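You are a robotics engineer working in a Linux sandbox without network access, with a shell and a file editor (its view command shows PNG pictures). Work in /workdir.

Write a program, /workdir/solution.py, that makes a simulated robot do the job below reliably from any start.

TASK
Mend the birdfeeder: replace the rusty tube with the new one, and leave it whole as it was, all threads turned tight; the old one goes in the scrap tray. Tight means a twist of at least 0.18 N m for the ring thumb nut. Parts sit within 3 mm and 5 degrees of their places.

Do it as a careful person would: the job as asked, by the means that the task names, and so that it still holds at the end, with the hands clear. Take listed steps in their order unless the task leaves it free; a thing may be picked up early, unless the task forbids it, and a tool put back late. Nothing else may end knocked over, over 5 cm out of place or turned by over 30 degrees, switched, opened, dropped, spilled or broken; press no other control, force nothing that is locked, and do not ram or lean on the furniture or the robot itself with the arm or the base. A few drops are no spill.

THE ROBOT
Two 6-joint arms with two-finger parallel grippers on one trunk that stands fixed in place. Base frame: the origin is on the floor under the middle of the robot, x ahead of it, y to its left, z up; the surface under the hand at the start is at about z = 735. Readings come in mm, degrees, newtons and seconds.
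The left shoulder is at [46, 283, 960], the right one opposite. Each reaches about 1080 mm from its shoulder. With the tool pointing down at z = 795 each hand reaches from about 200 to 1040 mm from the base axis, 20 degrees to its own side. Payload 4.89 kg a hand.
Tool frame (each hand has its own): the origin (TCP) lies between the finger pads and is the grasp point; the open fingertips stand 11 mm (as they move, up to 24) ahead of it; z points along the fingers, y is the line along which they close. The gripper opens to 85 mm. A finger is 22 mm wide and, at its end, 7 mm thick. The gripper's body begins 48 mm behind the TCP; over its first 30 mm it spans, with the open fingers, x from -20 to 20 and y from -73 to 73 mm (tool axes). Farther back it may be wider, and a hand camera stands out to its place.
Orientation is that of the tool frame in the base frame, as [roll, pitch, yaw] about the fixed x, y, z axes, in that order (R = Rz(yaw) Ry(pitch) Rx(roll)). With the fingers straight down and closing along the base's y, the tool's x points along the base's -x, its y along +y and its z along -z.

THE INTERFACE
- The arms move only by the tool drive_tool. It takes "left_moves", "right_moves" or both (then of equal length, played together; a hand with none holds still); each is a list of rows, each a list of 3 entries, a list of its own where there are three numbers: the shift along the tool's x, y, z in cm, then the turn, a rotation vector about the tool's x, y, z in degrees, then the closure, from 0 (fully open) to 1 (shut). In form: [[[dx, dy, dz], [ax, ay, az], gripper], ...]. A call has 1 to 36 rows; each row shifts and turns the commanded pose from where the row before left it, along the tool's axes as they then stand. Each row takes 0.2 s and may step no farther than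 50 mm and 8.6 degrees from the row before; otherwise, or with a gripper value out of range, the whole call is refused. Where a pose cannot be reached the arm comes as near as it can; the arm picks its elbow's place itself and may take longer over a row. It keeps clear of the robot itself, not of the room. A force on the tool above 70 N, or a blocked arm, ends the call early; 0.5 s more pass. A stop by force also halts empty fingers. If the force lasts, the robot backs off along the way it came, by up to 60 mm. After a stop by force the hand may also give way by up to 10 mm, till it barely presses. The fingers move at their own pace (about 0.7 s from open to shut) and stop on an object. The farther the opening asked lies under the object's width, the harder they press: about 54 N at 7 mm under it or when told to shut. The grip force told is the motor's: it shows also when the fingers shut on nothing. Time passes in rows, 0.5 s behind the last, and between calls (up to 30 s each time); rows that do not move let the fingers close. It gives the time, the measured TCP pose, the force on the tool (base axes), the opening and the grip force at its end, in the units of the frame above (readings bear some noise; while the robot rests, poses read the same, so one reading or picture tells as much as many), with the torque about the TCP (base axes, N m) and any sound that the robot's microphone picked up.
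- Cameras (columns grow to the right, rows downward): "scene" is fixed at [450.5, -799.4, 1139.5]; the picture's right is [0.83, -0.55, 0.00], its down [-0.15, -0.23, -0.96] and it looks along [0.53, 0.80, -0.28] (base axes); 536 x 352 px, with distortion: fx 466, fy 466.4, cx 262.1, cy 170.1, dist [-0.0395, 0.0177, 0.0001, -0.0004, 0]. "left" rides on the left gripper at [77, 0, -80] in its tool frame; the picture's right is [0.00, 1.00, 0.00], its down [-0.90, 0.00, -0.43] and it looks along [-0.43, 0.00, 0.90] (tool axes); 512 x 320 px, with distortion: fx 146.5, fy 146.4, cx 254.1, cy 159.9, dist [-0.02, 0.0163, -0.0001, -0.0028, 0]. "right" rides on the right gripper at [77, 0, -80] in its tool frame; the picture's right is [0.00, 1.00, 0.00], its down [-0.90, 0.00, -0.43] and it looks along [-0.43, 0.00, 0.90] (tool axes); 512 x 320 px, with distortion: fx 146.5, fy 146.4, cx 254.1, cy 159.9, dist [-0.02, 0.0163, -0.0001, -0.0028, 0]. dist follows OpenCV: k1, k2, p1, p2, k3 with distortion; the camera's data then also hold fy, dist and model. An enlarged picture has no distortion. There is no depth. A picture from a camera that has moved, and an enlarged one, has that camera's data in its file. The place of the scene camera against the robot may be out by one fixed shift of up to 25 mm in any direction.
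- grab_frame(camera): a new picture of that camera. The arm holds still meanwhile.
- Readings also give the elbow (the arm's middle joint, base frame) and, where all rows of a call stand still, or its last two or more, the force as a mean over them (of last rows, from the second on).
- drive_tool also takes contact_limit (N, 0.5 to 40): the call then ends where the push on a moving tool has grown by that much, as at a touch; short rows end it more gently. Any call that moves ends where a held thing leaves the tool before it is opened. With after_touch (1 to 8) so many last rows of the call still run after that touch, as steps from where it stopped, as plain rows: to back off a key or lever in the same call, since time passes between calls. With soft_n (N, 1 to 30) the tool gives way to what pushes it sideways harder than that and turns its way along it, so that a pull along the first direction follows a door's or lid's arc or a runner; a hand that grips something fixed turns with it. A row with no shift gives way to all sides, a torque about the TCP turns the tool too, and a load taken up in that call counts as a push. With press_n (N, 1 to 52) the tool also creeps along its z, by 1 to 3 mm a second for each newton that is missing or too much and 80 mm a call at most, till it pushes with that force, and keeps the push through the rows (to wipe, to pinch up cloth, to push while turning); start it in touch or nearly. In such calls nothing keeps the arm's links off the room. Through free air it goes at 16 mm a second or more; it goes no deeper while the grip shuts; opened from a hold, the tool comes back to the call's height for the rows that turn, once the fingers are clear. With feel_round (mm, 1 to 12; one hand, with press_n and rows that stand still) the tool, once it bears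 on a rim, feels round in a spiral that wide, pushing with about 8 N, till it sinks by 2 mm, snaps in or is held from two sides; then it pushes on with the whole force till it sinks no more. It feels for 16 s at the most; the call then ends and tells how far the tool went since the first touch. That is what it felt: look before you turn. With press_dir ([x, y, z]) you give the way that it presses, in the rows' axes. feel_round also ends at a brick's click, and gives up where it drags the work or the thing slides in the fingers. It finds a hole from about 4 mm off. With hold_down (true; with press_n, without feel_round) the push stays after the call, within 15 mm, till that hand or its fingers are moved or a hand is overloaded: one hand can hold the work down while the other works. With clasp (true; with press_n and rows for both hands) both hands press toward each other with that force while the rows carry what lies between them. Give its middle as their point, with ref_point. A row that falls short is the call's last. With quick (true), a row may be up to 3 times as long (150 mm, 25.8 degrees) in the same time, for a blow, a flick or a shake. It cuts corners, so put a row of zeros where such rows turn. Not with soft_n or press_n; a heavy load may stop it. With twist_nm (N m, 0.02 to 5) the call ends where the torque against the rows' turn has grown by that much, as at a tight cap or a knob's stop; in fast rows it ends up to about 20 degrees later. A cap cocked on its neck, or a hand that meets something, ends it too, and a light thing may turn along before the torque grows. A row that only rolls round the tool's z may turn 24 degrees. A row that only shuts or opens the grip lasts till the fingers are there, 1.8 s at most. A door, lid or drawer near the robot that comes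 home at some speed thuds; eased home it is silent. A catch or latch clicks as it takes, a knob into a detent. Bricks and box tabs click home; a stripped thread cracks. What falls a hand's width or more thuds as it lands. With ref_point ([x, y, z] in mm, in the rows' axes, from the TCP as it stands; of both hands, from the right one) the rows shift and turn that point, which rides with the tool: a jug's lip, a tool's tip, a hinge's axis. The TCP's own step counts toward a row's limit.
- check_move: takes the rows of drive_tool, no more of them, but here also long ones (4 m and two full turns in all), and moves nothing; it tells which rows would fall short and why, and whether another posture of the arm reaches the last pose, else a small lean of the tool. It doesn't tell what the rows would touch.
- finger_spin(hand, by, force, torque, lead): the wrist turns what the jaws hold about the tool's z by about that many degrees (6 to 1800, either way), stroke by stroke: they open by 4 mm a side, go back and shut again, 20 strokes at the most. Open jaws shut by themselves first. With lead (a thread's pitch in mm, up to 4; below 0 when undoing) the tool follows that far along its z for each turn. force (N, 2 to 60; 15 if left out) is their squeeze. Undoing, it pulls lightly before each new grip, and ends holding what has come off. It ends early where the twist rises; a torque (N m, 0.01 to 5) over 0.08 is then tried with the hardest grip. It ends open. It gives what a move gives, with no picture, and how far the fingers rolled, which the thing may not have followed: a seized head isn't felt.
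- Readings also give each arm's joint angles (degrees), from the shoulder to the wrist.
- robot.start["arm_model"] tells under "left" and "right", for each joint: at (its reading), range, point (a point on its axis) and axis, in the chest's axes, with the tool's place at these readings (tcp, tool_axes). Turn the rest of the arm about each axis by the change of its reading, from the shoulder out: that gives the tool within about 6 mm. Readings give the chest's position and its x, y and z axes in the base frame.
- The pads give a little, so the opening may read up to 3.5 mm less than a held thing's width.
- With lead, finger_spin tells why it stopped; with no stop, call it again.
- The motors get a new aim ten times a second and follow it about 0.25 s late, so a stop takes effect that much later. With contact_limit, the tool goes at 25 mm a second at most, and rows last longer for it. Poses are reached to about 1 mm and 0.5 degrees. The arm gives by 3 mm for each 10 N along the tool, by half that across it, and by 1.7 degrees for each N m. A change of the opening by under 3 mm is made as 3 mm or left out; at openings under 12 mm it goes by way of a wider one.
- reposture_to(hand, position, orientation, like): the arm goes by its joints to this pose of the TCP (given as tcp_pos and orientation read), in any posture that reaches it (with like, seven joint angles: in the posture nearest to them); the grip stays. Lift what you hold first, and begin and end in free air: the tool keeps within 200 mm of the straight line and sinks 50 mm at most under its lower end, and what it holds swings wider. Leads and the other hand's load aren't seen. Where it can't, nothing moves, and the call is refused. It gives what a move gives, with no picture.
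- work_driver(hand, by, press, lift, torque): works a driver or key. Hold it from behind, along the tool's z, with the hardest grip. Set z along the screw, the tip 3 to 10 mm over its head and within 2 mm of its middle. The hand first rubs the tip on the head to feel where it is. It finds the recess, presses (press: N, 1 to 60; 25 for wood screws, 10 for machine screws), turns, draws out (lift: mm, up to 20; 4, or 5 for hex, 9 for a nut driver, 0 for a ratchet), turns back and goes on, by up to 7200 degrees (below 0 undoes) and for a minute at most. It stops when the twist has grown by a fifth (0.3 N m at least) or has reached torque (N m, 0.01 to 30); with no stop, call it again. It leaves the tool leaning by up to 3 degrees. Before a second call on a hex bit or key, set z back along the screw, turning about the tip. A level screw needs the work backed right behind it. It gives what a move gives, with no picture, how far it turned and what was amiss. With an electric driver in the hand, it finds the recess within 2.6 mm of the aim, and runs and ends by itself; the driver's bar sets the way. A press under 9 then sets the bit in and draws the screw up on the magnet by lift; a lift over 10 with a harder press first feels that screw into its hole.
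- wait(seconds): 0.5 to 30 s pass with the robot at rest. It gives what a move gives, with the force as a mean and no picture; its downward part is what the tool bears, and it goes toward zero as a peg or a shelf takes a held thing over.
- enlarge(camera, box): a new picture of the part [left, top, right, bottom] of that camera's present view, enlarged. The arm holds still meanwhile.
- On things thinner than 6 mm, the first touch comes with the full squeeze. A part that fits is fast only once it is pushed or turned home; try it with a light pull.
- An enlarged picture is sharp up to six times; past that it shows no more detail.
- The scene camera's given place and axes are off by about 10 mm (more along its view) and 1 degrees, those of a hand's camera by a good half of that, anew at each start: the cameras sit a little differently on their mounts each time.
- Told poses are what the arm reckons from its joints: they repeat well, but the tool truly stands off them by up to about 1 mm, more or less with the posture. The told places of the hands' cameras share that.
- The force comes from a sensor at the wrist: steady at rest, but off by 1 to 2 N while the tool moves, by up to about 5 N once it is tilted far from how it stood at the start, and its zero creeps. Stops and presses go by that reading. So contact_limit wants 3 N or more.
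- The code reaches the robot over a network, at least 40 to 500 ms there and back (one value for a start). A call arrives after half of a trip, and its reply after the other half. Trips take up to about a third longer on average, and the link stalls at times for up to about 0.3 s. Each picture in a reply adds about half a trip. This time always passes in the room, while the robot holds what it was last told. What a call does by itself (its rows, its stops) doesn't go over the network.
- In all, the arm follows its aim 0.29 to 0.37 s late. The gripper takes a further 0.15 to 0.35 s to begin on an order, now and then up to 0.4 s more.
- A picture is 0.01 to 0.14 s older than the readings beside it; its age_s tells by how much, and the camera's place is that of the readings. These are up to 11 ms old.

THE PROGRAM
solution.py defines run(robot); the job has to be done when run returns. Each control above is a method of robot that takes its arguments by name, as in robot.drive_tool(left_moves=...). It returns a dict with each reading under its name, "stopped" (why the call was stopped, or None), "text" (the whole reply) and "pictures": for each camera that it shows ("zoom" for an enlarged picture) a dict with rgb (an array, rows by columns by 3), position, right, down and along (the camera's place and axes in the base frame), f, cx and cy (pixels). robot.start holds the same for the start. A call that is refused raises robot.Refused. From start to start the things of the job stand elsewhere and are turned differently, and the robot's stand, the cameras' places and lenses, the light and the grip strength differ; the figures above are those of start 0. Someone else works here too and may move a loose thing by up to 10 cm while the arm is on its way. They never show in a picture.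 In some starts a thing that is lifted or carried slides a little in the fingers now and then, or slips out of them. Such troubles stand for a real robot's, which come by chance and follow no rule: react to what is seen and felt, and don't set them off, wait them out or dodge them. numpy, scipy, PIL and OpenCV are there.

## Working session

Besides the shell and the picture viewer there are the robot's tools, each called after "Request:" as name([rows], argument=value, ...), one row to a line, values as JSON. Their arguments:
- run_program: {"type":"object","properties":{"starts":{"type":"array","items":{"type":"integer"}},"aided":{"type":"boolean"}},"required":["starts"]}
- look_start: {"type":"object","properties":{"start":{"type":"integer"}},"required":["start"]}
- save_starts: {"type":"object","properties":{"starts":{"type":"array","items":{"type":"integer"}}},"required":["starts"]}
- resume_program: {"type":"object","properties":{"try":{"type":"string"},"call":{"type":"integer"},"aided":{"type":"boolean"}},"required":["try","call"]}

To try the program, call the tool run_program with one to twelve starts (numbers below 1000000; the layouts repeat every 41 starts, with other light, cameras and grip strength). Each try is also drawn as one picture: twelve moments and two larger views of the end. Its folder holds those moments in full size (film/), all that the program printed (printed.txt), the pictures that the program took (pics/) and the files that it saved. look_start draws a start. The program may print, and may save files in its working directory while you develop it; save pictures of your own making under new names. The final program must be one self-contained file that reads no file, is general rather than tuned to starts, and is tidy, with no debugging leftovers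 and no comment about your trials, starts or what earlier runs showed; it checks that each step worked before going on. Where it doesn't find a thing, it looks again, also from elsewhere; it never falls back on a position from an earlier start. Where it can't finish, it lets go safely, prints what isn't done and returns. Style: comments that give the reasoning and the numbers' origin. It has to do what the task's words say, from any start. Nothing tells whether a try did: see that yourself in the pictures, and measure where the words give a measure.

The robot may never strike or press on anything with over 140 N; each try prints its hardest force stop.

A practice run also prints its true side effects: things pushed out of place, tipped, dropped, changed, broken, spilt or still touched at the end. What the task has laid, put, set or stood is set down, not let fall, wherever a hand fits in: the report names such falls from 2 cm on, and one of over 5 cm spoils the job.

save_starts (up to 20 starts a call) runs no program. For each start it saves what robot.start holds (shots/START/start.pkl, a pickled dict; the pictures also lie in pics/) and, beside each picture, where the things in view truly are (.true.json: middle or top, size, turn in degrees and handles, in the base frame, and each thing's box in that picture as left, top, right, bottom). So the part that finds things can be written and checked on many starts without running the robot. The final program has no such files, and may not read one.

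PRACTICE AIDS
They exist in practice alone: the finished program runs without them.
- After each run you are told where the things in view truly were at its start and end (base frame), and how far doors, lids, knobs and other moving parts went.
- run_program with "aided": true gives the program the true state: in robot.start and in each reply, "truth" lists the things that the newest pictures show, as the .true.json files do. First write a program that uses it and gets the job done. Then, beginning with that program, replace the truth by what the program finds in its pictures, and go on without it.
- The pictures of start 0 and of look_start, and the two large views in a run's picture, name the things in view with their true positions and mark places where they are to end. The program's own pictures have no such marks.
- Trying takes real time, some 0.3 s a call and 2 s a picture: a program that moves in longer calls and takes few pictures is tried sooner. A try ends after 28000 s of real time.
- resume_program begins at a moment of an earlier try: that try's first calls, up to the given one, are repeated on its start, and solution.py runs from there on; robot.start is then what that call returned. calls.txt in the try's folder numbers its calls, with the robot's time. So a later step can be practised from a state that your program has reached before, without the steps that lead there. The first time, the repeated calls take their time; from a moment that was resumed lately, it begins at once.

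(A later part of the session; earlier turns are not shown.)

```bash
cd /workdir; ls; wc -l src/*.py; cat build.sh; cat dev.py
```

```text
aided1.py
aided2.py
ba.py
build.sh
cal.pkl
cs.py
dev.py
ds.py
lib0.py
lib1.py
mos.py
pics
pm.py
runs
shots
shp.py
sol.py
solution.py
src
start0
t.py
tab.py
tv.py
v
vis0.py
  201 src/a_head.py
  324 src/b_vision.py
  188 src/c_arm.py
  703 src/d_job.py
 1416 total
cd /workdir; cat src/[a-z]_*.py > sol.py; python -m pyflakes sol.py 2>/dev/null
if [ "$1" = final ]; then cp sol.py solution.py; elif [ -n "$1" ]; then cat sol.py "$@" > solution.py; fi


# ======================= DEV HOOKS (not in the final file)
import pickle as _pk, sys as _sys, traceback as _tb
_LOG=open('log.txt','w');_T={};_N=[0]
np.set_printoptions(precision=1,suppress=True,linewidth=200)
def _log(*a): print(*a,file=_LOG,flush=True)
_TN={COLLAR:'brass collar',ROOF:'feeder roof',BEAD:'spacer bead',NUT:'ring thumb nut',OLD_TUBE:'rusty tube',NEW_TUBE:'new tube',DISH:'birdfeeder dish',TRAY:'scrap tray',FEEDER:'birdfeeder dish'}
def _who():
    f=_sys._getframe(2);n=[]
    while f:
        k=f.f_code.co_name
        if k not in('follow','glide','run','_run','w','<module>','<lambda>','bring','_fit','_follow','_look','drive_tool','unmoved') and f.f_globals is globals(): n.append(k)
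        f=f.f_back
    return '<'.join(n[:3])
class _Spy:
    def __init__(s,r): s.r=r;s.start=r.start;s.Refused=r.Refused
    def drive_tool(s,**k):
        rep=s.r.drive_tool(**k);h='left' if 'left_moves' in k else 'right';g=lambda n:rep[h+'_'+n]
        heard=[l for l in rep['text'].split('\n') if 'heard' in l or 'felt' in l or 'since' in l]
        _log(f"{rep['time_s']:6.1f} {h[0]} {_who():28s} n{len(k[h+'_moves'])}",np.array(g('tcp_pos')),np.array(g('orientation')),'F',np.array(g('wrist_force')),'Mz',g('moment')[2],'w',g('width'),g('gripper_force'),'j',g('joint angles')[6],(rep['stopped'] or '')[11:100],*heard)
        return rep
    def enlarge(s,**k):
        rep=s.r.enlarge(**k);s.pic=rep['pictures']['zoom']
        for t in rep.get('truth') or []: _T[t['name']]=t
        return rep
_look0=Arm.look
def _look(self,point,radius):
    v=_look0(self,point,radius);_N[0]+=1;v.n=_N[0]
    _pk.dump(dict(pic=self.robot.pic,tint=self.tint,mount=self.mount,p=self.pose.p,R=self.pose.R,w=self.reading('width'),truth=dict(_T),who=_who(),point=point),open(f'v{v.n:03d}.pkl','wb'))
    return v
Arm.look=_look
def _wrap(f):
    def _fit(views,guess,*a):
        pose,m=f(views,guess,*a);th=(guess[0] if isinstance(guess,list) else guess).thing;t=_T.get(_TN[th]);e=''
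        if t:
            c=pose(th.middle)-t['centre']
            e=f"err {c[:2] if th in(DISH,FEEDER,TRAY) else c} true tilt {t['tilt']} yaw {t['yaw']}"
        _log(f"         FIT v{views[0].n}+{len(views)-1} {_who()} {th.name} {pose.p} tilt {pose.tilt:.1f} yaw {math.degrees(math.atan2(pose.R[1,0],pose.R[0,0])):.0f} match {m:.2f}",e)
        return pose,m
    return _fit
fit=_wrap(fit);fit_any=_wrap(fit_any)
_run0=run
def run(robot):
    try: _run0(_Spy(robot))
    except Exception: _tb.print_exc(file=_LOG);_tb.print_exc(limit=-3)
```

```bash
cd /workdir; cat src/a_head.py src/b_vision.py
```

```text
"""Mend the birdfeeder: swap its rusty tube for the new one.

The feeder is a stack on a threaded rod that stands in a dish: tube, brass collar, roof,
spacer bead, ring thumb nut. The program takes the stack off from the top, sets the parts
down on free table, stands the old tube in the scrap tray, and builds the stack up again
round the new tube. Every place comes from the hand cameras: the outline of a part's known
shape is fitted to the picture. Units are mm, degrees, newtons and newton metres.
"""
import math
from dataclasses import dataclass

import cv2
import numpy as np
from scipy.ndimage import binary_fill_holes
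from scipy.optimize import least_squares, minimize
from scipy.spatial.transform import Rotation

TABLE = 735.0  # height of the work surface, from the robot's description
X, Y, Z = np.eye(3)


class Trouble(Exception):
    """A step cannot be finished."""


class Slipped(Exception):
    """The fingers no longer hold the part."""


# --------------------------------------------------------------------------- geometry

def norm(v):
    return float(np.linalg.norm(v))


def unit(v):
    return v / np.linalg.norm(v, axis=-1, keepdims=True)


def turn(vector):
    """Rotation matrix of a rotation vector in degrees."""
    return Rotation.from_rotvec(vector, degrees=True).as_matrix()


def turn_of(matrix):
    return Rotation.from_matrix(matrix).as_rotvec(degrees=True)


def angle(a, b):
    return math.degrees(math.atan2(norm(np.cross(a, b)), a @ b))


def aligning(a, b):
    """The smallest rotation that takes direction a to direction b."""
    axis = np.cross(a, b)
    return turn(angle(a, b) * (unit(axis) if norm(axis) > 1e-9 else X))


def on_table(point, height=0.0):
    return np.array([point[0], point[1], TABLE + height])


class Pose:
    """A place p and axes R. A part's origin is the middle of its foot, its z its axis."""

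    def __init__(self, p, R=np.eye(3)):
        self.p, self.R = np.array(p, float), R

    def __matmul__(self, other):
        return Pose(self(other.p), self.R @ other.R)

    def __call__(self, points):
        return points @ self.R.T + self.p

    def inverse(self):
        return Pose(-self.R.T @ self.p, self.R.T)

    def shifted(self, by):
        return Pose(self.p + by, self.R)

    def turned(self, rotation, pivot):
        return Pose(pivot + rotation @ (self.p - pivot), rotation @ self.R)

    @property
    def z(self):
        return self.R[:, 2]

    @property
    def tilt(self):
        return angle(self.z, Z)


# --------------------------------------------------------------------------- the things

CIRCLE = np.linspace(0, 2 * np.pi, 96, endpoint=False)


def lathe(*circles):
    """Points on circles (radius, height) round the z axis."""
    return np.concatenate([np.stack([r * np.cos(CIRCLE), r * np.sin(CIRCLE), 0 * CIRCLE + h], 1)
                           for r, h in circles])


def ring(radius, wire, height):
    """Points on a ring that stands in the xz plane."""
    a, b = np.meshgrid(CIRCLE[::2], CIRCLE[::6])
    r = radius + wire * np.cos(b)
    points = np.stack([r * np.cos(a), wire * np.sin(b), height + r * np.sin(a)], -1)
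    return points.reshape(-1, 3)


def rectangle(half_x, half_y, height):
    edge = np.stack([np.cos(CIRCLE), np.sin(CIRCLE)], 1)
    edge /= np.abs(edge).max(1, keepdims=True)
    return np.column_stack([edge * (half_x, half_y), 0 * CIRCLE + height])


@dataclass(eq=False)
class Thing:
    name: str
    colour: str
    pieces: list            # point sets; their convex hulls together give the outline
    seat: float = 0.0       # height of its foot over the table in the whole feeder
    grip: float = 0.0       # height on its axis at which the pads take it ...
    bite: float = 8.0       # ... this far behind the fingertips
    width: float = 0.0      # its width there
    leans: tuple = (0, 8)   # angles between tool and axis at which it can go on the rod
    side_grip: float = 0.0  # grip height when it has to be stood up first; 0: no such grip
    reversible: bool = False
    mesh: bool = False

    def __post_init__(self):
        self.points = np.concatenate(self.pieces)
        self.radius = np.linalg.norm(self.pieces[0][:, :2], axis=1).max()
        self.height = self.points[:, 2].max()
        self.middle = Z * self.height / 2
        self.size = np.linalg.norm(self.points - self.middle, axis=1).max()

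    def at(self, pose):
        return [pose(piece) for piece in self.pieces]


# Sizes are the parts' own, measured from their outlines in calibrated close-ups.
ROD_TOP = 147.5
PITCH = 2.0             # of the rod's thread
THREAD = 8.0            # length of thread that the tight nut covers
HOOPS = np.arange(9, 58, 6.0)   # heights of a tube's wire hoops
TUBE_WALL = lathe(*[(27, h) for h in range(0, 73, 8)])
# The rod would meet the palm if a tube were taken from straight above, hence its lean.
TUBE = dict(pieces=[TUBE_WALL], seat=11, grip=57, bite=12, width=54, leans=(35, 40),
            side_grip=50, reversible=True, mesh=True)
OLD_TUBE = Thing("rusty tube", "rust", **TUBE)
NEW_TUBE = Thing("new tube", "silver", **TUBE)
# The collar is taken high so that the rod, which comes up through it, stays off the palm.
COLLAR = Thing("brass collar", "gold",
               [lathe((27, 6.4), (27, 18.8)), lathe((23, 0), (23, 6.4))],
               seat=76, grip=15, bite=4, width=55, side_grip=14)
ROOF = Thing("roof", "green",
             [lathe((55.1, 0), (55.1, 1.7), (33, 8), (12, 14)), lathe((12, 14), (12, 29))],
             seat=95, grip=25.5, width=24)
BEAD = Thing("spacer bead", "cream", [lathe((9.2, 0), (11.1, 1.9), (11.1, 11.9), (9.1, 14))],
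             seat=124, grip=10, width=22, side_grip=11, reversible=True)
# The nut is held by the flat of its ring, where it cannot spin in the fingers.
NUT = Thing("ring thumb nut", "gold", [lathe((12.7, 0), (12.7, 16.1)), ring(10.5, 2.7, 27)],
            seat=138, grip=27, width=6, leans=(0,), side_grip=13)
STACK = (COLLAR, ROOF, BEAD, NUT)

DISH = Thing("dish", "green", [lathe((68, 0), (81.1, 25))])
FEEDER = Thing("feeder", "green", DISH.pieces + [ROOF.pieces[0] + Z * ROOF.seat])
TRAY = Thing("scrap tray", "orange",
             [np.concatenate([rectangle(58, 83, 0), rectangle(60, 85, 35)])])
TRAY_FLOOR = 4.0
# Floor, socket ring, rim and rod of the dish, as things to keep the hand off.
DISH_SURFACE = np.concatenate(
    [lathe((30, 17), (42, 9), (54, 8), (66, 7), (73, 16), (77, 25), (81, 25))[::2],
     lathe(*[(3, h) for h in np.linspace(15, ROD_TOP, 24)])[::16]])


def fingertip(opening):
    """How far the fingertips stand ahead of the TCP. They swing on 57 mm links, which gives
    the stated 11 mm when open and 24 mm when shut."""
    return math.sqrt(57 ** 2 - (opening / 2 - 6.3) ** 2) - 33


def hand_boxes(shut, opening):
    """Boxes (low corner, high corner) round the +y half of the hand, in tool axes, while the
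    fingers move between two openings. The first is the fingertip."""
    inner, outer, tip = shut / 2, opening / 2, fingertip(shut)
    return np.array([[(-11.5, inner, tip - 8), (11.5, outer + 8, tip)],
                     [(-13, inner, tip - 28), (13, outer + 20, tip - 8)],
                     [(-19, inner, -48), (19, outer + 31, tip - 28)],
                     [(-20, 0, -78), (20, 73, -48)],       # palm and knuckles
                     [(-60, 0, -242), (45, 45, -78)],      # body, up to the wrist
                     [(45, 0, -125), (100, 16, -73)]])     # camera


def hand_corners(shut, opening):
    """The eight corners of each box, for both halves of the hand."""
    boxes = hand_boxes(shut, opening)
    half = np.stack([boxes[:, pick, (0, 1, 2)] for pick in np.ndindex(2, 2, 2)], 1)
    return np.concatenate([half, half * (1, -1, 1)])


# --------------------------------------------------------------------------- pictures

def chroma(rgb):
    """Log ratios red/green and blue/green, which shade leaves alone, and brightness."""
    rgb = rgb.astype(np.float32) + 4  # the offset calms the grain in dark places
    return np.log(rgb[..., 0] / rgb[..., 1]), np.log(rgb[..., 2] / rgb[..., 1]), rgb.mean(-1)


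def table_tint(rgb):
    """The mauve table as one camera sees it; all colours are judged against it."""
    red, blue, light = chroma(rgb)
    mauve = (red > 0.1) & (red < 0.45) & (blue > -0.1) & (blue < 0.25) & (light > 50)
    if mauve.mean() < 0.05:
        raise Trouble("the table is not in view")
    return [float(np.median(channel[mauve])) for channel in (red, blue, light)]


def camera_pose(picture):
    return Pose(picture["position"], np.stack([picture[k] for k in ("right", "down", "along")], 1))


class View:
    """One enlarged (so undistorted) hand-camera picture, sorted into colours."""

    def __init__(self, picture, tint, mount, tool, opening):
        self.rgb = picture["rgb"].astype(np.float32)
        self.told = camera_pose(picture)
        self.f, self.centre = picture["f"], np.array([picture["cx"], picture["cy"]])
        self.remount(mount)
        red, blue, light = chroma(cv2.GaussianBlur(self.rgb, (0, 0), 0.8))
        red, blue, light = red - tint[0], blue - tint[1], light / tint[2]
        self.red, self.light = red, light
        # Typical (red, blue) against the table: green paint (-0.55, -0.3), brass (0.05, -1.1),
        # bead (-0.15, -0.25), rust and tray (0.5, -0.5), steel and fingers (-0.22, -0.05).
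        # The limits lie between these; a glint on brass is paler but very bright.
        reddish = (red > 0.15) & (blue < -0.08) & (blue > -0.4 - red)
        grey = (red < -0.09) & (red > -0.36) & (blue > -0.16)
        self.masks = {
            "table": (abs(red) < 0.08) & (abs(blue) < 0.1),
            "green": (red < -0.33) & (blue > -0.55),
            "gold": (red > -0.4) & (red < 0.5) & ((blue < -0.55) | (blue < -0.3) & (light > 1.6)),
            "cream": (abs(red + 0.13) < 0.17) & (abs(blue + 0.35) < 0.2) & (light > 0.7),
            "rust": reddish & (light < 0.62),
            "orange": reddish & (red > 0.35) & (light >= 0.55),
            "silver": grey & (light > 0.75),
        }
        # The pads take on the colour of what is near them, so the fingers are cut out.
        corners = hand_corners(opening, opening)
        self.clear = self.cover([tool(box) for box in corners[[0, 1, 2, 3, 6, 7, 8, 9]]]) == 0
        for mask in self.masks.values():
            mask &= self.clear

    def remount(self, mount):
        """Correct the told camera pose by a shift and a turn in the camera's own axes."""
        self.eye = self.told @ Pose(mount[:3], turn(mount[3:]))

    def project(self, points):
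        q = (points - self.eye.p) @ self.eye.R
        return q[..., :2] / np.maximum(q[..., 2:], 1.0) * self.f + self.centre

    def ray(self, pixel):
        return unit(self.eye.R @ np.append((pixel - self.centre) / self.f, 1))

    def scale(self, point):
        """Pixels per mm at a point."""
        return self.f / max((point - self.eye.p) @ self.eye.z, 1.0)

    def cover(self, pieces, shrink=1):
        """Mask of the pixels that the pieces' hulls cover."""
        mask = np.zeros((self.rgb.shape[0] // shrink, self.rgb.shape[1] // shrink), np.uint8)
        for piece in pieces:
            pixels = np.clip((self.project(piece) + 0.5) / shrink - 0.5, -2000, 2000)
            cv2.fillConvexPoly(mask, cv2.convexHull((pixels * 16).astype(np.int32)), 1, shift=4)
        return mask

    def evidence(self, thing, point):
        """Masks of the thing's colour and of sure background. Grey is neither: it may be a
        finger in front. Gaps in a mesh, between spokes or in the ring count as the thing."""
        own = self.masks[thing.colour]
        if thing.colour == "gold":  # brass in shade mirrors the table and looks like rust
            own = own | self.masks["rust"] & grown(own, 7)
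        gap = 9 * self.scale(point) if thing.mesh else 3
        own = binary_fill_holes(~grown(~grown(own, gap), gap)) & self.clear
        back = np.any([mask for colour, mask in self.masks.items() if colour != "silver"], 0)
        return own, back & ~own


def grown(mask, size):
    size = int(size) | 1
    return cv2.dilate(mask.astype(np.uint8),
                      cv2.getStructuringElement(cv2.MORPH_ELLIPSE, (size, size))) > 0


def sample(image, pixels, outside=0):
    pixels = pixels.astype(np.float32)
    return cv2.remap(image.astype(np.float32), pixels[..., 0], pixels[..., 1], cv2.INTER_LINEAR,
                     borderMode=cv2.BORDER_CONSTANT, borderValue=outside)


class Outline:
    """Points on the outline of posed pieces, each paired with the picture's edge near it."""

    def __init__(self, view, pieces, own, back, span):
        self.view = view
        points = np.concatenate(pieces)
        pixels = view.project(points)
        rows, start = [], 0
        for i, piece in enumerate(pieces):
            first, second, share, normal = self.spread(pixels[start:start + len(piece)])
            first, second, start = first + start, second + start, start + len(piece)
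            at = pixels[first] * (1 - share) + pixels[second] * share
            bare = sample(view.cover(pieces[:i] + pieces[i + 1:]), (at + normal)[None])[0] < 0.5
            rows.append([column[bare] for column in (first, second, share, normal, at)])
        first, second, share, normal, at = (np.concatenate(column) for column in zip(*rows))
        offset, found, visible = self.edges(at, normal, own, back, span)
        self.samples, self.visible = len(at), int(visible.sum())
        self.first, self.second, self.share = first[found], second[found], share[found]
        self.normal, self.edge = normal[found], (at + offset[:, None] * normal)[found]

    @staticmethod
    def spread(pixels, count=90):
        """Evenly spaced places on the hull, each between two points, and outward normals."""
        first = cv2.convexHull(pixels.astype(np.float32), returnPoints=False)[:, 0]
        second = np.roll(first, -1)
        side = pixels[second] - pixels[first]
        length = np.linalg.norm(side, axis=1) + 1e-9
        end = np.cumsum(length)
        way = (np.arange(count) + 0.5) * end[-1] / count
        i = np.searchsorted(end, way)
        normal = np.stack([side[i, 1], -side[i, 0]], 1) / length[i, None]
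        normal *= np.sign(((pixels[first[i]] - pixels.mean(0)) * normal).sum())
        return first[i], second[i], (1 - (end[i] - way) / length[i])[:, None], normal

    def edges(self, at, normal, own, back, span):
        """Along each normal find where the thing's colour gives way to background, then the
        steepest change of colour close by, to a fraction of a pixel."""
        steps = np.arange(-span - 5, span + 5.01, 0.5)
        line = at[:, None] + steps[None, :, None] * normal[:, None]
        own, back, rgb = sample(own, line), sample(back, line), sample(self.view.rgb, line)
        each, inner = np.arange(len(at)), steps[10:-10]

        def mean(values, low, high):
            return np.mean([values[:, 10 + k:len(steps) - 10 + k]
                            for k in range(low, high + 1)], 0)

        step = np.minimum(mean(own, -8, -3), mean(back, 3, 8))
        best = np.argmax(step - 0.1 * abs(inner) / span
                         + 0.3 * (mean(own, -4, 0) - mean(own, 0, 4)), 1)
        found = step[each, best] > 0.7
        # A square root evens out bright and shaded faces, so a highlight does not pull.
        near = np.sqrt(rgb[each[:, None], best[:, None] + 10 + np.arange(-6, 7)])
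        slope = np.linalg.norm(near[:, 2:] - near[:, :-2], axis=-1)
        peak = np.argmax(slope[:, 1:-1] * np.exp(-(np.arange(-4, 5) / 5) ** 2), 1) + 1
        before, top, after = (slope[each, peak + k] for k in (-1, 0, 1))
        fine = np.clip((before - after) / np.minimum(2 * (before - 2 * top + after), -1e-6), -1, 1)
        known = own + back
        middle = len(inner) // 2
        visible = (mean(known, -8, -3)[:, middle] > 0.7) & (mean(known, 3, 8)[:, middle] > 0.7)
        return inner[best] + 0.5 * (peak - 5 + fine), found, visible | found

    def misfit(self, pieces):
        """Distance in pixels of each paired point from its edge."""
        points = np.concatenate(pieces)
        points = points[self.first] * (1 - self.share) + points[self.second] * self.share
        return ((self.view.project(points) - self.edge) * self.normal).sum(1)


# --------------------------------------------------------------------------- fitting poses

class Guess:
    """A rough pose and how far it may be out: three shifts and three turns (about the thing's
    middle) along the given axes. A spread of 0 holds that freedom fixed."""

    def __init__(self, thing, pose, spread, axes=np.eye(3)):
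        self.thing, self.pose, self.axes = thing, pose, axes
        self.spread = np.diag(np.array(spread, float))[np.nonzero(spread)]
        self.count = len(self.spread)

    def __call__(self, x):
        move = x @ self.spread
        pose = self.pose.turned(turn(self.axes @ move[3:]), self.pose(self.thing.middle))
        return pose.shifted(self.axes @ move[:3])


def descend(cost, start, size):
    simplex = np.vstack([start, start + size * np.eye(len(start))])
    return minimize(cost, start, method="Nelder-Mead", options=dict(
        initial_simplex=simplex, xatol=0.02, fatol=np.inf, maxfev=50 * len(start)))


def fit_area(views, guesses, alike):
    """Of the guesses, the one (and its setting) whose shape best covers the thing's colour.
    Pixels that known pieces of a like colour account for are worth next to nothing."""
    thing = guesses[0].thing
    worth = []
    for view in views:
        own, back = view.evidence(thing, guesses[0].pose.p)
        gain = own * (1 - 0.97 * grown(view.cover(alike), 7)) - back
        worth.append(cv2.resize(gain, (own.shape[1] // 2, own.shape[0] // 2),
                                interpolation=cv2.INTER_AREA))
    sparse = [piece[::3] for piece in thing.pieces]

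    def cost_of(guess):
        def cost(x):
            pose = guess(x)
            pieces = [pose(piece) for piece in sparse]
            return x @ x - sum(cv2.sumElems(w * view.cover(pieces, 2))[0]
                               for view, w in zip(views, worth))
        return cost

    tries = [(descend(cost_of(guess), np.zeros(guess.count), 1), guess) for guess in guesses]
    tries.sort(key=lambda entry: entry[0].fun)
    tries = [(descend(cost_of(guess), found.x, 0.3), guess) for found, guess in tries[:3]]
    found, guess = min(tries, key=lambda entry: entry[0].fun)
    return guess, found.x


def fit_edges(views, guess, x):
    """Refine a setting on the picture's edges. Returns the pose and the share of the visible
    outline that lies on an edge."""
    thing = guess.thing
    masks = [view.evidence(thing, guess.pose.p) for view in views]
    for span in (10, 5, 3):
        outlines = [Outline(view, thing.at(guess(x)), *mask, span)
                    for view, mask in zip(views, masks)]

        def misfit(x):
            pieces = thing.at(guess(x))
            return np.concatenate([outline.misfit(pieces) for outline in outlines])

        x = least_squares(lambda x: np.append(misfit(x), x), x, loss="soft_l1", f_scale=0.7).x
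    # 1.5 px is the blur of a picture; close up, a chamfer's 0.4 mm is more than that.
    close = max(1.5, 0.4 * views[0].scale(guess(x).p))
    visible = max(sum(outline.visible for outline in outlines),
                  0.3 * sum(outline.samples for outline in outlines))
    return guess(x), (abs(misfit(x)) < close).sum() / visible


def fit_hoops(views, guess, x, scatter):
    """Fit the new tube. Its bands mirror their surroundings, so its outline is unsure, but
    hoops and rim shine against the places 3 mm (half a mesh) over and under them. Returns
    the pose and how clearly the hoops show, on a scale like that of fit_edges."""
    hoops = lathe(*[(26.3, h) for h in HOOPS], (26.2, 72), (26.2, 72))[::3]
    points = np.concatenate([hoops, hoops + 3 * Z, hoops - 3 * Z])
    images = [np.where(view.clear, cv2.GaussianBlur(np.log(view.light), (0, 0),
                                                    0.4 * view.scale(guess.pose.p)), np.nan)
              for view in views]
    # The far side counts half, being seen through the near one.
    eyes = [guess(x).inverse()(view.eye.p) for view in views]
    weights = [1 + (hoops[:, :2] @ eye[:2] > 0) for eye in eyes]

    def score(settings):
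        world = np.array([guess(setting)(points) for setting in settings])
        total = 0
        for view, image, weight in zip(views, images, weights):
            on, over, under = np.split(sample(image, view.project(world), np.nan), 3, 1)
            line = np.nan_to_num(np.tanh((on - (over + under) / 2) / 0.2))
            total = total + line @ weight / weight.sum()
        return 2 * total / len(views)

    # The hoops repeat, so there are many near misses: scatter first, then climb from the best.
    starts = x + np.random.default_rng(0).normal(0, scatter, (400 * guess.count, guess.count))
    scores = np.concatenate([score(batch) for batch in np.split(starts, guess.count)])
    found = min((descend(lambda s: 0.004 * s @ s - score([s])[0], starts[i], 0.1)
                 for i in np.argsort(-scores)[:6]), key=lambda result: result.fun)
    return guess(found.x), score([found.x])[0]


def fit(views, guess, alike=()):
    if guess.thing is NEW_TUBE:
        return fit_hoops(views, guess, np.zeros(guess.count), 0.8)
    # The area finds a thing from farther off, the edges alone are not misled by neighbours.
    return max(fit_edges(views, *fit_area(views, [guess], alike)),
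               fit_edges(views, guess, np.zeros(guess.count)), key=lambda found: found[1])


def fit_any(views, guesses, alike):
    guess, x = fit_area(views, guesses, alike)
    return fit_hoops(views, guess, x, 0.25) if guess.thing is NEW_TUBE else fit_edges(views, guess, x)


# The table as a grid of 4 mm cells, wider than either arm can reach.
CELL = 4.0
GRID = np.stack(np.meshgrid(np.arange(250, 1200, CELL), np.arange(-750, 800, CELL), [TABLE],
                            indexing="ij"), -1)[:, :, 0]


def sightings(view, thing, alike, ground):
    """Places where the thing may be, best first: a patch of its colour with ground (table, or
    the given mask) on two opposite sides. That rules out the pictures on the leaflet."""
    pixels = view.project(GRID + Z * min(thing.height, thing.radius) * 0.7)
    own = sample(view.masks[thing.colour] & ~grown(view.cover(alike), 5), pixels)
    patch = int(1.4 * thing.radius / CELL) | 1
    own = cv2.blur(own, (patch, patch))
    floor = cv2.blur(sample(view.masks["table"] | ground, pixels), (3, 3))
    flanked = 0
    for direction in CIRCLE[:48:6]:
        shift = np.rint((thing.size + 10) / CELL * np.array([math.cos(direction),
                                                             math.sin(direction)])).astype(int)
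        flanked = np.maximum(flanked, np.minimum(np.roll(floor, shift, (0, 1)),
                                                 np.roll(floor, -shift, (0, 1))))
    score, places = own * flanked, []
    while score.max() > 0.2 and len(places) < 3:
        places.append(GRID[np.unravel_index(score.argmax(), score.shape)])
        score[np.linalg.norm(GRID - places[-1], axis=-1) < 2 * thing.size + 10] = 0
    return places


def resting_guesses(thing, point):
    """The ways that a fallen thing may lie at a point: upright, upside down, on its side."""
    ways = [np.eye(3)] + ([] if thing.reversible else [turn(180 * X)])
    if thing is not ROOF:
        ways += [turn(heading * Z) @ turn(90 * X)
                 for heading in range(0, 180 if thing.reversible else 360, 45)]
    if thing is NUT:
        ways += [way @ turn(90 * Z) for way in ways]
    guesses = []
    for way in ways:
        pose = Pose(point - way @ thing.middle, way)
        pose = pose.shifted(Z * (point[2] - pose(thing.points)[:, 2].min()))
        guesses.append(Guess(thing, pose, (8, 8, 8, 20, 20, 30 * (thing is NUT)), way))
    return guesses
```

```bash
cd /workdir; cat src/c_arm.py; sed -n 1,330p src/d_job.py
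```

```text
# --------------------------------------------------------------------------- the arms

OPEN = 85.0
WRIST_LIMIT = 160.0     # the last joint ends at 175 degrees


@dataclass
class Load:
    thing: Thing
    pose: Pose      # in tool axes
    width: float


class Arm:
    """One arm with its hand and camera. drive_tool moves relative to the commanded pose, which
    it does not tell, so the arm keeps its own account of it (aim)."""

    def __init__(self, robot, side):
        self.robot, self.side, self.reply = robot, side, robot.start
        self.outer = 1 if side == "left" else -1
        self.base = np.array([60, 420 * self.outer, 960.0])  # where joints 1 and 2 meet
        self.home = self.facing(np.array([430, 380 * self.outer, 1120.0]), -Z)
        self.aim, self.opening, self.load = self.pose, OPEN, None
        self.lens = robot.start["pictures"][side]
        self.camera = self.pose.inverse() @ camera_pose(self.lens)
        self.mount, self.tint = np.zeros(6), None

    def reading(self, name):
        return self.reply[f"{self.side}_{name}"]

    @property
    def pose(self):
        axes = Rotation.from_euler("xyz", self.reading("orientation"), degrees=True)
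        return Pose(self.reading("tcp_pos"), axes.as_matrix())

    @property
    def carried(self):
        return self.pose @ self.load.pose

    # Link sizes are those of the arm model: upper arm and forearm 817 together, then links of
    # 133.5 (sideways) and 100 to the wrist, which lies 242 behind the TCP.

    def plane(self, point, z):
        """Outward and sideways direction of the arm's plane for a TCP and tool direction."""
        out = (point - 242 * z - self.base)[:2]
        heading = math.atan2(out[1], out[0]) + self.outer * math.asin(min(1, 133.5 / norm(out)))
        outward = np.array([math.cos(heading), math.sin(heading), 0])
        return outward, np.cross(Z, outward)

    def facing(self, point, z, roll=0.0):
        """The tool pose along z with the last joint turned by roll, clockwise, from its middle."""
        x = unit(np.cross(self.plane(point, z)[1], z))
        return Pose(point, np.column_stack([x, np.cross(z, x), z]) @ turn(roll * Z))

    def roll_of(self, tool):
        x = self.facing(tool.p, tool.z).R.T @ tool.R[:, 0]
        return math.degrees(math.atan2(x[1], x[0]))

    def forearm_end(self, tool):
        return tool.p - 242 * tool.z + 100 * self.facing(tool.p, tool.z).R[:, 0]

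    def reach(self, tool):
        """How much farther the arm could stretch at this pose."""
        end = self.forearm_end(tool) - self.base
        return 817 - math.hypot(end @ self.plane(tool.p, tool.z)[0], end[2])

    def within_reach(self, tool):
        """The pose, leant outward about the fingertips if the arm is too short for it."""
        for _ in range(40):
            if self.reach(tool) >= 2:
                return tool
            tool = tool.turned(turn(-self.plane(tool.p, tool.z)[1]), tool(24 * Z))
        raise Trouble("a place is out of reach")

    def lowest(self, tool):
        """Height of the lowest point of hand and load."""
        points = hand_corners(self.load.width if self.load else self.opening, self.opening)
        points = points.reshape(-1, 3)
        if self.load:
            points = np.concatenate([points, self.load.pose(self.load.thing.points)])
        return tool(points)[:, 2].min()

    def path(self, target, step=35.0):
        """Poses on a straight line, turning so that the last joint never meets its end."""
        start = self.aim
        swing = turn_of(aligning(start.z, target.z))
        first, last = self.roll_of(start), self.roll_of(target)
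        count = math.ceil(max(norm(target.p - start.p) / step,
                              math.hypot(norm(swing), last - first) / 7, 1))
        return [self.facing(start.p + share * (target.p - start.p), turn(share * swing) @ start.z,
                            first + share * (last - first))
                for share in np.arange(1, count + 1) / count]

    def follow(self, poses, **options):
        """Drive through the poses. Returns whether a touch or a twist ended the move."""
        rows, last = [], self.aim
        for pose in poses:
            step = last.inverse() @ pose
            spin = turn_of(step.R)
            only_rolls = norm(step.p[:2]) + norm(spin[:2]) < 1e-6
            # A row may hold 50 mm and 8.6 degrees, or 24 degrees of pure roll.
            count = math.ceil(max(norm(step.p) / 48, norm(spin) / (23.9 if only_rolls else 8.5), 1))
            rows += [(turn(-spin * i / count) @ step.p / count, spin / count) for i in range(count)]
            last = pose
        closure = 1.0 if self.load else float(1 - self.opening / OPEN)
        rows = [[np.round(shift / 10, 5).tolist(), np.round(spin, 4).tolist(), closure]
                for shift, spin in rows]
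        for i in range(0, len(rows), 36):
            self.reply = self.robot.drive_tool(**{f"{self.side}_moves": rows[i:i + 36]}, **options)
            if self.reply["stopped"]:
                break
        stopped = bool(self.reply["stopped"])
        self.aim = self.pose if stopped or "press_n" in options else last
        if self.load and (self.reading("gripper_force") < 8
                          or abs(self.reading("width") - self.load.width) > 3.5):
            raise Slipped
        return stopped

    def glide(self, poses):
        """Follow poses through free air, and correct the account of the aim by where the tool
        comes to rest: poses are reached to 1 mm and 0.5 degrees, more is the account's error."""
        if self.follow([self.within_reach(pose) for pose in poses]):
            raise Trouble(f"the {self.side} arm was stopped: {self.reply['stopped']}")
        shift, spin = self.pose.p - self.aim.p, turn_of(self.pose.R @ self.aim.R.T)
        gain = 1.0 if norm(shift) > 1.6 or norm(spin) > 0.6 else 0.35
        self.aim = Pose(self.aim.p + gain * shift, turn(gain * spin) @ self.aim.R)

    def move(self, target, step=35.0):
        self.glide(self.path(target, step))

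    def settle(self, target):
        """Move, and once or twice again if the tool stands off by more than it need."""
        target = self.within_reach(target)
        for _ in range(3):
            self.move(target, 15)
            if norm(self.pose.p - target.p) < 0.9 and angle(self.pose.z, target.z) < 0.4:
                break

    def probe(self, poses, limit=4.0):
        """Follow poses till a touch; the force reading is good to 2 N in motion."""
        return self.follow([self.within_reach(pose) for pose in poses], contact_limit=limit)

    def open(self, opening):
        self.load, self.opening = None, opening
        self.follow([self.aim])

    def close(self, width):
        """Shut the fingers. Returns whether they stopped on something of about that width."""
        self.opening = 0.0
        self.follow([self.aim])
        self.opening = self.reading("width")
        return abs(self.opening - width) < 3.5 and self.reading("gripper_force") > 15

    def look(self, point, radius):
        """An enlarged picture of what lies within a radius of a point."""
        eye = self.pose @ self.camera @ Pose(self.mount[:3], turn(self.mount[3:]))
        x, y, depth = eye.inverse()(point)
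        scale = self.lens["f"] / max(depth, 30)
        size = np.array(self.lens["rgb"].shape[1::-1])
        half = size / 2 * np.clip(2 * radius * scale / size[1], 1 / 6, 1)  # sharp up to 6 times
        middle = np.clip((self.lens["cx"] + x * scale, self.lens["cy"] + y * scale),
                         half, size - half)
        box = [int(edge) for edge in np.rint([*(middle - half), *(middle + half)])]
        picture = self.robot.enlarge(camera=self.side, box=box)["pictures"]["zoom"]
        self.tint = self.tint or table_tint(picture["rgb"])
        return View(picture, self.tint, self.mount, self.pose, self.reading("width"))

    def awkwardness(self, tool, shut, opening, obstacles, roll=0.0):
        """How poor a pose is to work in (0 is ideal); infinite if it is out of reach or the hand
        would touch the table or one of the obstacle points."""
        if angle(tool.z, -Z) > 57:
            return math.inf
        spare, wrist = self.reach(tool), self.roll_of(tool)
        body = tool(hand_corners(shut, opening)[[3, 4, 5, 9, 10, 11]])[..., 2].min()
        forearm = self.forearm_end(tool)[2] - 70  # the housing there, with some air
        if spare < 3 or abs(wrist) > WRIST_LIMIT or min(body - 8, forearm - 15) < TABLE:
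            return math.inf
        points = tool.inverse()(obstacles)
        points[:, 1] = abs(points[:, 1])
        gap = min(np.linalg.norm(points - np.clip(points, low, high), axis=1).min()
                  for low, high in hand_boxes(shut, opening))
        if gap < 1:
            return math.inf
        outward, sideways = self.plane(tool.p, tool.z)
        return (abs(wrist - roll) / 100 + max(0, 1 - spare / 25) + max(0, 12 - gap) / 6
                + abs(tool.z @ sideways) + 3 * max(0, -tool.z @ outward))


# --------------------------------------------------------------------------- the job

DOWN = np.diag([-1.0, 1.0, -1.0])   # the tool's axes when it points down a part's axis
# Middles of overlapping pictures that cover the table, those in front of the robot first.
SWEEP = [on_table(p) for p in ((520, 200), (780, 200), (520, -200), (780, -200), (780, 0),
                               (780, 480), (520, 500), (1000, 200), (1000, -200), (650, -480))]
SURE = 0.65     # share of an outline on edges that makes a fit sure; wrong shapes get under half
TIGHT = 0.27    # twist left on the nut at rest: the 0.18 asked for, and half as much again


@dataclass
class Grasp:
    arm: Arm
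    part: Pose      # where the part is (a reversible one perhaps counted from its other end)
    tool: Pose
    width: float
    opening: float
    final: bool     # whether the part can go to its goal in this grip


def grips(thing, pose):
    """Ways to take a thing, as (cost, part pose, tool pose, width, fit for the rod)."""
    ends = [pose]
    if thing.reversible:
        ends.append(pose.turned(turn(180 * pose.R[:, 0]), pose(thing.middle)))
    floor = pose(thing.points)[:, 2].min()
    for end in ends:
        up = end.R.T @ Z
        level = math.degrees(math.atan2(up[1], up[0])) + np.arange(0, 360, 15)
        ways = [(abs(lean - thing.leans[0]) / 20, lean, yaw, thing.grip, thing.width, True)
                for lean in thing.leans for yaw in ((0, 180) if thing is NUT else level)]
        if thing.side_grip:
            # To set the part down upright the tool may lean 35 degrees with the camera under
            # it or 55 with the camera over it; up to 20 more are left for the part to settle.
            leans = (-145, 125, 135) if end.tilt > 125 else (-75, -65, -55, -40, 0, 20, 35, 45, 55)
            ways += [(max(0, lean - 35, -lean - 55) / 10, lean, yaw, thing.side_grip,
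                      2 * thing.radius, False) for lean in leans for yaw in level]
        for cost, lean, yaw, height, width, fit_for_rod in ways:
            axes = end.R @ turn(yaw * Z) @ turn(-lean * Y) @ DOWN
            if abs(axes[2, 1]) > 0.4 or axes[2, 2] > -0.5:
                continue
            bite = thing.bite if fit_for_rod else max(thing.bite, 8)
            tool = Pose(end(height * Z) - (fingertip(width) - bite) * axes[:, 2], axes)
            tips = tool(hand_corners(width, width + 10)[[0, 6]])[..., 2].min()
            lift = max(0, floor + 1.8 - tips)  # keep the fingertips off what the part lies on
            if lift < 7:
                yield (cost + 3 * abs(axes[2, 1]) + lift / 10, end, tool.shifted(lift * Z), width,
                       fit_for_rod)


class Job:
    def __init__(self, robot):
        self.arms = [Arm(robot, "left"), Arm(robot, "right")]
        self.busy = None                    # the arm that is out over the table
        self.where = {}                     # last known pose of each thing that is not in a hand
        self.stacked = [OLD_TUBE, *STACK]   # what is on the rod
        self.free = np.zeros(GRID.shape[:2], bool)  # cells seen to be bare table

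    # ---- what is where

    def obstacles(self, but=None):
        return np.concatenate([pose(DISH_SURFACE if thing is DISH else thing.points[::2])
                               for thing, pose in self.where.items() if thing is not but]
                              + [self.arms[0].base[None]])

    def alike(self, thing):
        """Pieces of the other known things that have much the same colour."""
        colours = {"gold": ("gold", "rust"), "rust": ("orange",)}.get(thing.colour, (thing.colour,))
        known = dict(self.where)
        known.update({arm.load.thing: arm.carried for arm in self.arms if arm.load})
        return [piece for other, pose in known.items()
                if other is not thing and other.colour in colours for piece in other.at(pose)]

    def seat_of(self, thing):
        return Pose(self.where[DISH].p + Z * thing.seat)

    # ---- getting about

    def use(self, arm):
        if self.busy not in (None, arm):
            self.retire()
        self.busy = arm

    def retire(self):
        if self.busy:
            self.travel(self.busy, self.busy.home)
        self.busy = None

    def aloft(self, arm, tool):
        """The pose, raised till hand and load are 11 mm over the rod, or over the nut on it."""
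        top = NUT.seat + NUT.height if NUT in self.stacked else ROD_TOP
        return tool.shifted(Z * max(0, TABLE + top + 11 - arm.lowest(tool)))

    def rise(self, arm):
        above = self.aloft(arm, arm.aim)
        if above.p[2] - arm.aim.p[2] > 2:
            arm.move(above, 15 if arm.load else 35)

    def travel(self, arm, target):
        """Go straight up, then across at a safe height to the target or a place over it."""
        self.use(arm)
        self.rise(arm)
        target = arm.within_reach(self.aloft(arm, target))
        arm.glide([self.aloft(arm, pose) for pose in arm.path(target)])

    def arm_for(self, point):
        return max(self.arms, key=lambda arm: arm.reach(arm.facing(point + 200 * Z, -Z))
                   + 60 * (arm is self.busy))

    def hover(self, arm, point, distance, lean=0, side=0, roll=0):
        """Point the tool at a place from a distance, leaning outward more if reach asks it."""
        outward, sideways = arm.plane(point, -Z)
        for lean in range(lean, 56, 3):
            z = turn(side * outward) @ turn(-lean * sideways) @ -Z
            tool = self.aloft(arm, arm.facing(point - distance * z, z, roll))
            if arm.reach(tool) > 15:
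                self.travel(arm, tool)
                return True
        return False

    # ---- finding things

    def survey(self):
        """Map the bare table, and find the feeder and the tray."""
        found = {}
        for count, place in enumerate(SWEEP):
            if count >= 4 and len(found) == 2:
                break
            view = self.scan(place)
            for thing in (FEEDER, TRAY) if view else ():
                for point in sightings(view, thing, [], False):
                    guess = Guess(thing, Pose(point), (20, 20, 0, 0, 0, 30 * (thing is TRAY)))
                    pose, match = fit([view], guess)
                    # The cameras are not calibrated yet, so half a match will do.
                    if match > found.get(thing, (None, SURE / 2))[1]:
                        found[thing] = pose, match
        if len(found) < 2:
            raise Trouble("the feeder or the scrap tray is nowhere to be seen")
        self.where[TRAY] = found[TRAY][0]
        self.set_dish(found[FEEDER][0])

    def scan(self, place):
        """A wide picture of a place, taken from over everything on the table."""
        arm = self.arm_for(place)
        if not self.hover(arm, place, 330):
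            return None
        view = arm.look(place, 200)
        self.free |= sample(view.masks["table"], view.project(GRID)) > 0.5
        return view

    def set_dish(self, pose):
        shift = pose.p - self.where.get(DISH, pose).p
        self.where[DISH] = pose
        for thing in self.stacked:
            self.where[thing] = (self.where[thing].shifted(shift) if thing in self.where
                                 else self.seat_of(thing))

    def calibrate(self, arm):
        """Find how the camera really sits on the hand (it may be out by several mm), from the
        rims of dish and roof seen with the wrist rolled and leant in different ways."""
        views, outlines = [], []
        for lean, roll in ((38, 0), (22, 85), (10, 150), (10, -150), (22, -85), (22, 0)):
            middle = self.where[DISH].p + 60 * Z
            if self.hover(arm, middle, 190, lean, roll=roll):
                view = arm.look(middle, 125)
                guess, x = fit_area([view], [Guess(FEEDER, self.where[DISH], (9, 9, 9, 0, 0, 0))],
                                    [])
                views.append(view)
                outlines.append(Outline(view, FEEDER.at(guess(x)), view.masks["green"],
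                                        view.masks["table"], 6))
        spread = np.array([5, 5, 8, 0.6, 0.6, 0.6, 20, 20])  # of the mount, as stated; of the dish

        def feeder(x):
            for view in views:
                view.remount(x[:6])
            return self.where[DISH].shifted([*x[6:], 0])

        def misfit(x):
            pieces = FEEDER.at(feeder(x))
            return np.concatenate([outline.misfit(pieces) for outline in outlines] + [x / spread])

        x = np.zeros(8)
        for loss in ("soft_l1", "cauchy", "cauchy"):
            x = least_squares(misfit, x, loss=loss, x_scale=spread).x
            pieces = FEEDER.at(feeder(x))
            outlines = [Outline(view, pieces, view.masks["green"], view.masks["table"], 4)
                        for view in views]
        # A good fit has some 90 edge points a picture, a fifth of a pixel off.
        if (abs(misfit(x)) < 1).sum() < 300:
            return False
        arm.mount = x[:6]
        self.set_dish(feeder(x))
        return True

    def see_dish(self, arm):
        """Measure where the dish, and so the rod, stands now; it is not fixed to the table."""
        for radius, spread in ((110, 4), (200, 40)):
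            view = arm.look(self.where[DISH].p + 60 * Z, radius)
            guess = Guess(DISH, self.where[DISH], (spread, spread, 0, 0, 0, 0))
            pose, match = fit([view], guess, self.alike(DISH))
            if match > SURE / 2:  # the roof may hide half of the rim
                self.set_dish(pose)
                return view
        raise Trouble("the dish is no longer where it stood")

    def see(self, arm, thing, spread):
        """Measure a loose thing anew near its last place. Returns whether it is there."""
        pose = self.where[thing]
        view = arm.look(pose(thing.middle), 1.2 * thing.size + 2 * spread)
        has_heading = thing in (NUT, TRAY) or pose.tilt > 20
        guess = Guess(thing, pose, (spread, spread, 0, 0, 0, 2 * spread * has_heading))
        pose, match = fit([view], guess, self.alike(thing))
        if match > self.needed(thing, pose):
            self.where[thing] = pose
            return True
        return False

    def needed(self, thing, pose):
        """The match to ask of a fit: less where the feeder or a like colour spoils the outline."""
        beside = [self.where[DISH]] + [self.where[TRAY]] * (thing is OLD_TUBE)
        crowded = min(norm((pose.p - other.p)[:2]) for other in beside) < 85 + thing.size
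        return SURE * (0.5 if crowded or pose.tilt > 20 else 0.8 if thing.mesh else 1)

    def find(self, thing, near):
        """Search the table for a thing, beginning near a place."""
        self.where.pop(thing, None)
        rod = self.where[DISH].p
        if norm((near - rod)[:2]) < 40 and self.examine(thing, rod, on_rod=True):
            return
        flanks = [rod + (60, 170, 0), rod + (60, -170, 0)]  # these show what the feeder hides
        for place in [on_table(near)] + sorted(SWEEP + flanks, key=lambda p: norm(p - near)):
            view = self.scan(place)
            if view is None:
                continue
            ground = view.cover(DISH.at(self.where[DISH]) + TRAY.at(self.where[TRAY])) > 0
            for point in sightings(view, thing, self.alike(thing), ground):
                if self.examine(thing, point):
                    return
        raise Trouble(f"the {thing.name} is nowhere to be seen")

    def examine(self, thing, point, on_rod=False):
        """Look at a place from four sides and work out how the thing lies there, if it does."""
        arm, views = self.arm_for(point), []
        middle = point + Z * (thing.seat * on_rod + thing.radius / 2)
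        for lean, side in ((5, 0), (22, 27), (35, 0), (22, -27)):
            if self.hover(arm, middle, 210, lean, side):
                views.append(arm.look(middle, 1.3 * thing.size + 35))
        if len(views) < 2:
            return False
        alike = self.alike(thing)
        spread = (3 if on_rod else 12,) * 2 + (0, 0, 0, 60 * (thing is NUT))
        upright = Pose(point + Z * thing.seat * on_rod)
        pose, match = fit(views, Guess(thing, upright, spread), alike)
        seated = on_rod and match > self.needed(thing, pose) * 1.2 and norm(pose.p - upright.p) < 3
        if not seated and (on_rod or match < 0.85):
            in_dish = norm((point - self.where[DISH].p)[:2]) < DISH.radius
            floor = upright.p if on_rod else point + 9 * in_dish * Z
            other = fit_any(views, resting_guesses(thing, floor), alike)
            if other[1] > match + 0.05:
                pose, match = other
        if match < self.needed(thing, pose):
            return False
        self.where[thing] = pose
        if seated:
            self.stacked.append(thing)
        return True

    def see_load(self, arm):
        """Measure how the part sits in the fingers: it can slide along and turn in the pads."""
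        load, tool = arm.load, arm.pose
        thing, alike = load.thing, self.alike(arm.load.thing)
        view = arm.look(arm.carried(thing.middle), 1.2 * thing.size + 10)
        steady, match = fit([view], Guess(thing, arm.carried, (4, 0.7, 4, 0, 0, 0), tool.R), alike)
        turned, better = fit([view], Guess(thing, arm.carried, (5, 0.7, 5, 0, 10, 0), tool.R),
                             alike)
        # A turn that moves the outline by less than 1.5 mm cannot be told from none.
        if math.radians(angle(steady.z, turned.z)) * thing.size > 1.5 and better > match:
            steady, match = turned, better
        if match > SURE / 2:
            load.pose = tool.inverse() @ steady

    # ---- taking

    def plan_grasp(self, thing, goal):
        obstacles, best, least = self.obstacles(but=thing), None, math.inf
        ways = sorted(grips(thing, self.where[thing]), key=lambda way: way[0] + 5 * (not way[4]))
        for arm in self.arms:
            spare = self.reach_for(arm, thing, goal)
            for cost, part, tool, width, fit_for_rod in ways:
                final = fit_for_rod and spare > 0
                cost += 5 * (not final) + np.clip(1 - spare / 60, 0, 1) + 0.3 * (arm is not self.busy)
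                # The ring needs 40 mm to turn in; a narrow opening is for tight places.
                for extra, opening in ((0, np.clip(width + 22, 40, OPEN)), (0.7, width + 10)):
                    if cost + extra < least:
                        total = cost + extra + arm.awkwardness(tool, width, opening, obstacles)
                        if total < least:
                            best, least = Grasp(arm, part, tool, width, opening, final), total
        if best is None:
            raise Trouble(f"the {thing.name} lies where no hand gets at it")
        return best

    @staticmethod
    def reach_for(arm, thing, point):
        """Reach to spare with the part held over the rod's height at a point."""
        z = turn(-thing.leans[0] * arm.plane(point, -Z)[1]) @ -Z
        return arm.reach(arm.facing(on_table(point, ROD_TOP + thing.grip) - 16 * z, z))

    def take(self, thing, goal):
        """Grip a thing and lift it. It is measured from on high, from just over it and from
        between the fingers, since it may be moved meanwhile. Returns the grasp, or None."""
        grasp = self.plan_grasp(thing, goal)
        arm, hold = grasp.arm, grasp.part.inverse() @ grasp.tool
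        self.where[thing] = grasp.part
        behind = grasp.tool.inverse()(grasp.part(thing.points))[:, 2].min()
        back = Pose(Z * (behind - fingertip(grasp.opening) - 10))  # fingertips 10 mm short of it
        arm.opening = grasp.opening

        def unmoved(spread, slack):
            before = self.where[thing]
            if thing in self.stacked:
                self.see_dish(arm)
            if (thing is NUT or thing not in self.stacked) and not self.see(arm, thing, spread):
                self.lost(arm, thing)
                return False
            now = self.where[thing]
            return norm(now.p - before.p) < slack and norm(turn_of(now.R @ before.R.T)) < 3 * slack

        self.travel(arm, grasp.tool @ back)
```

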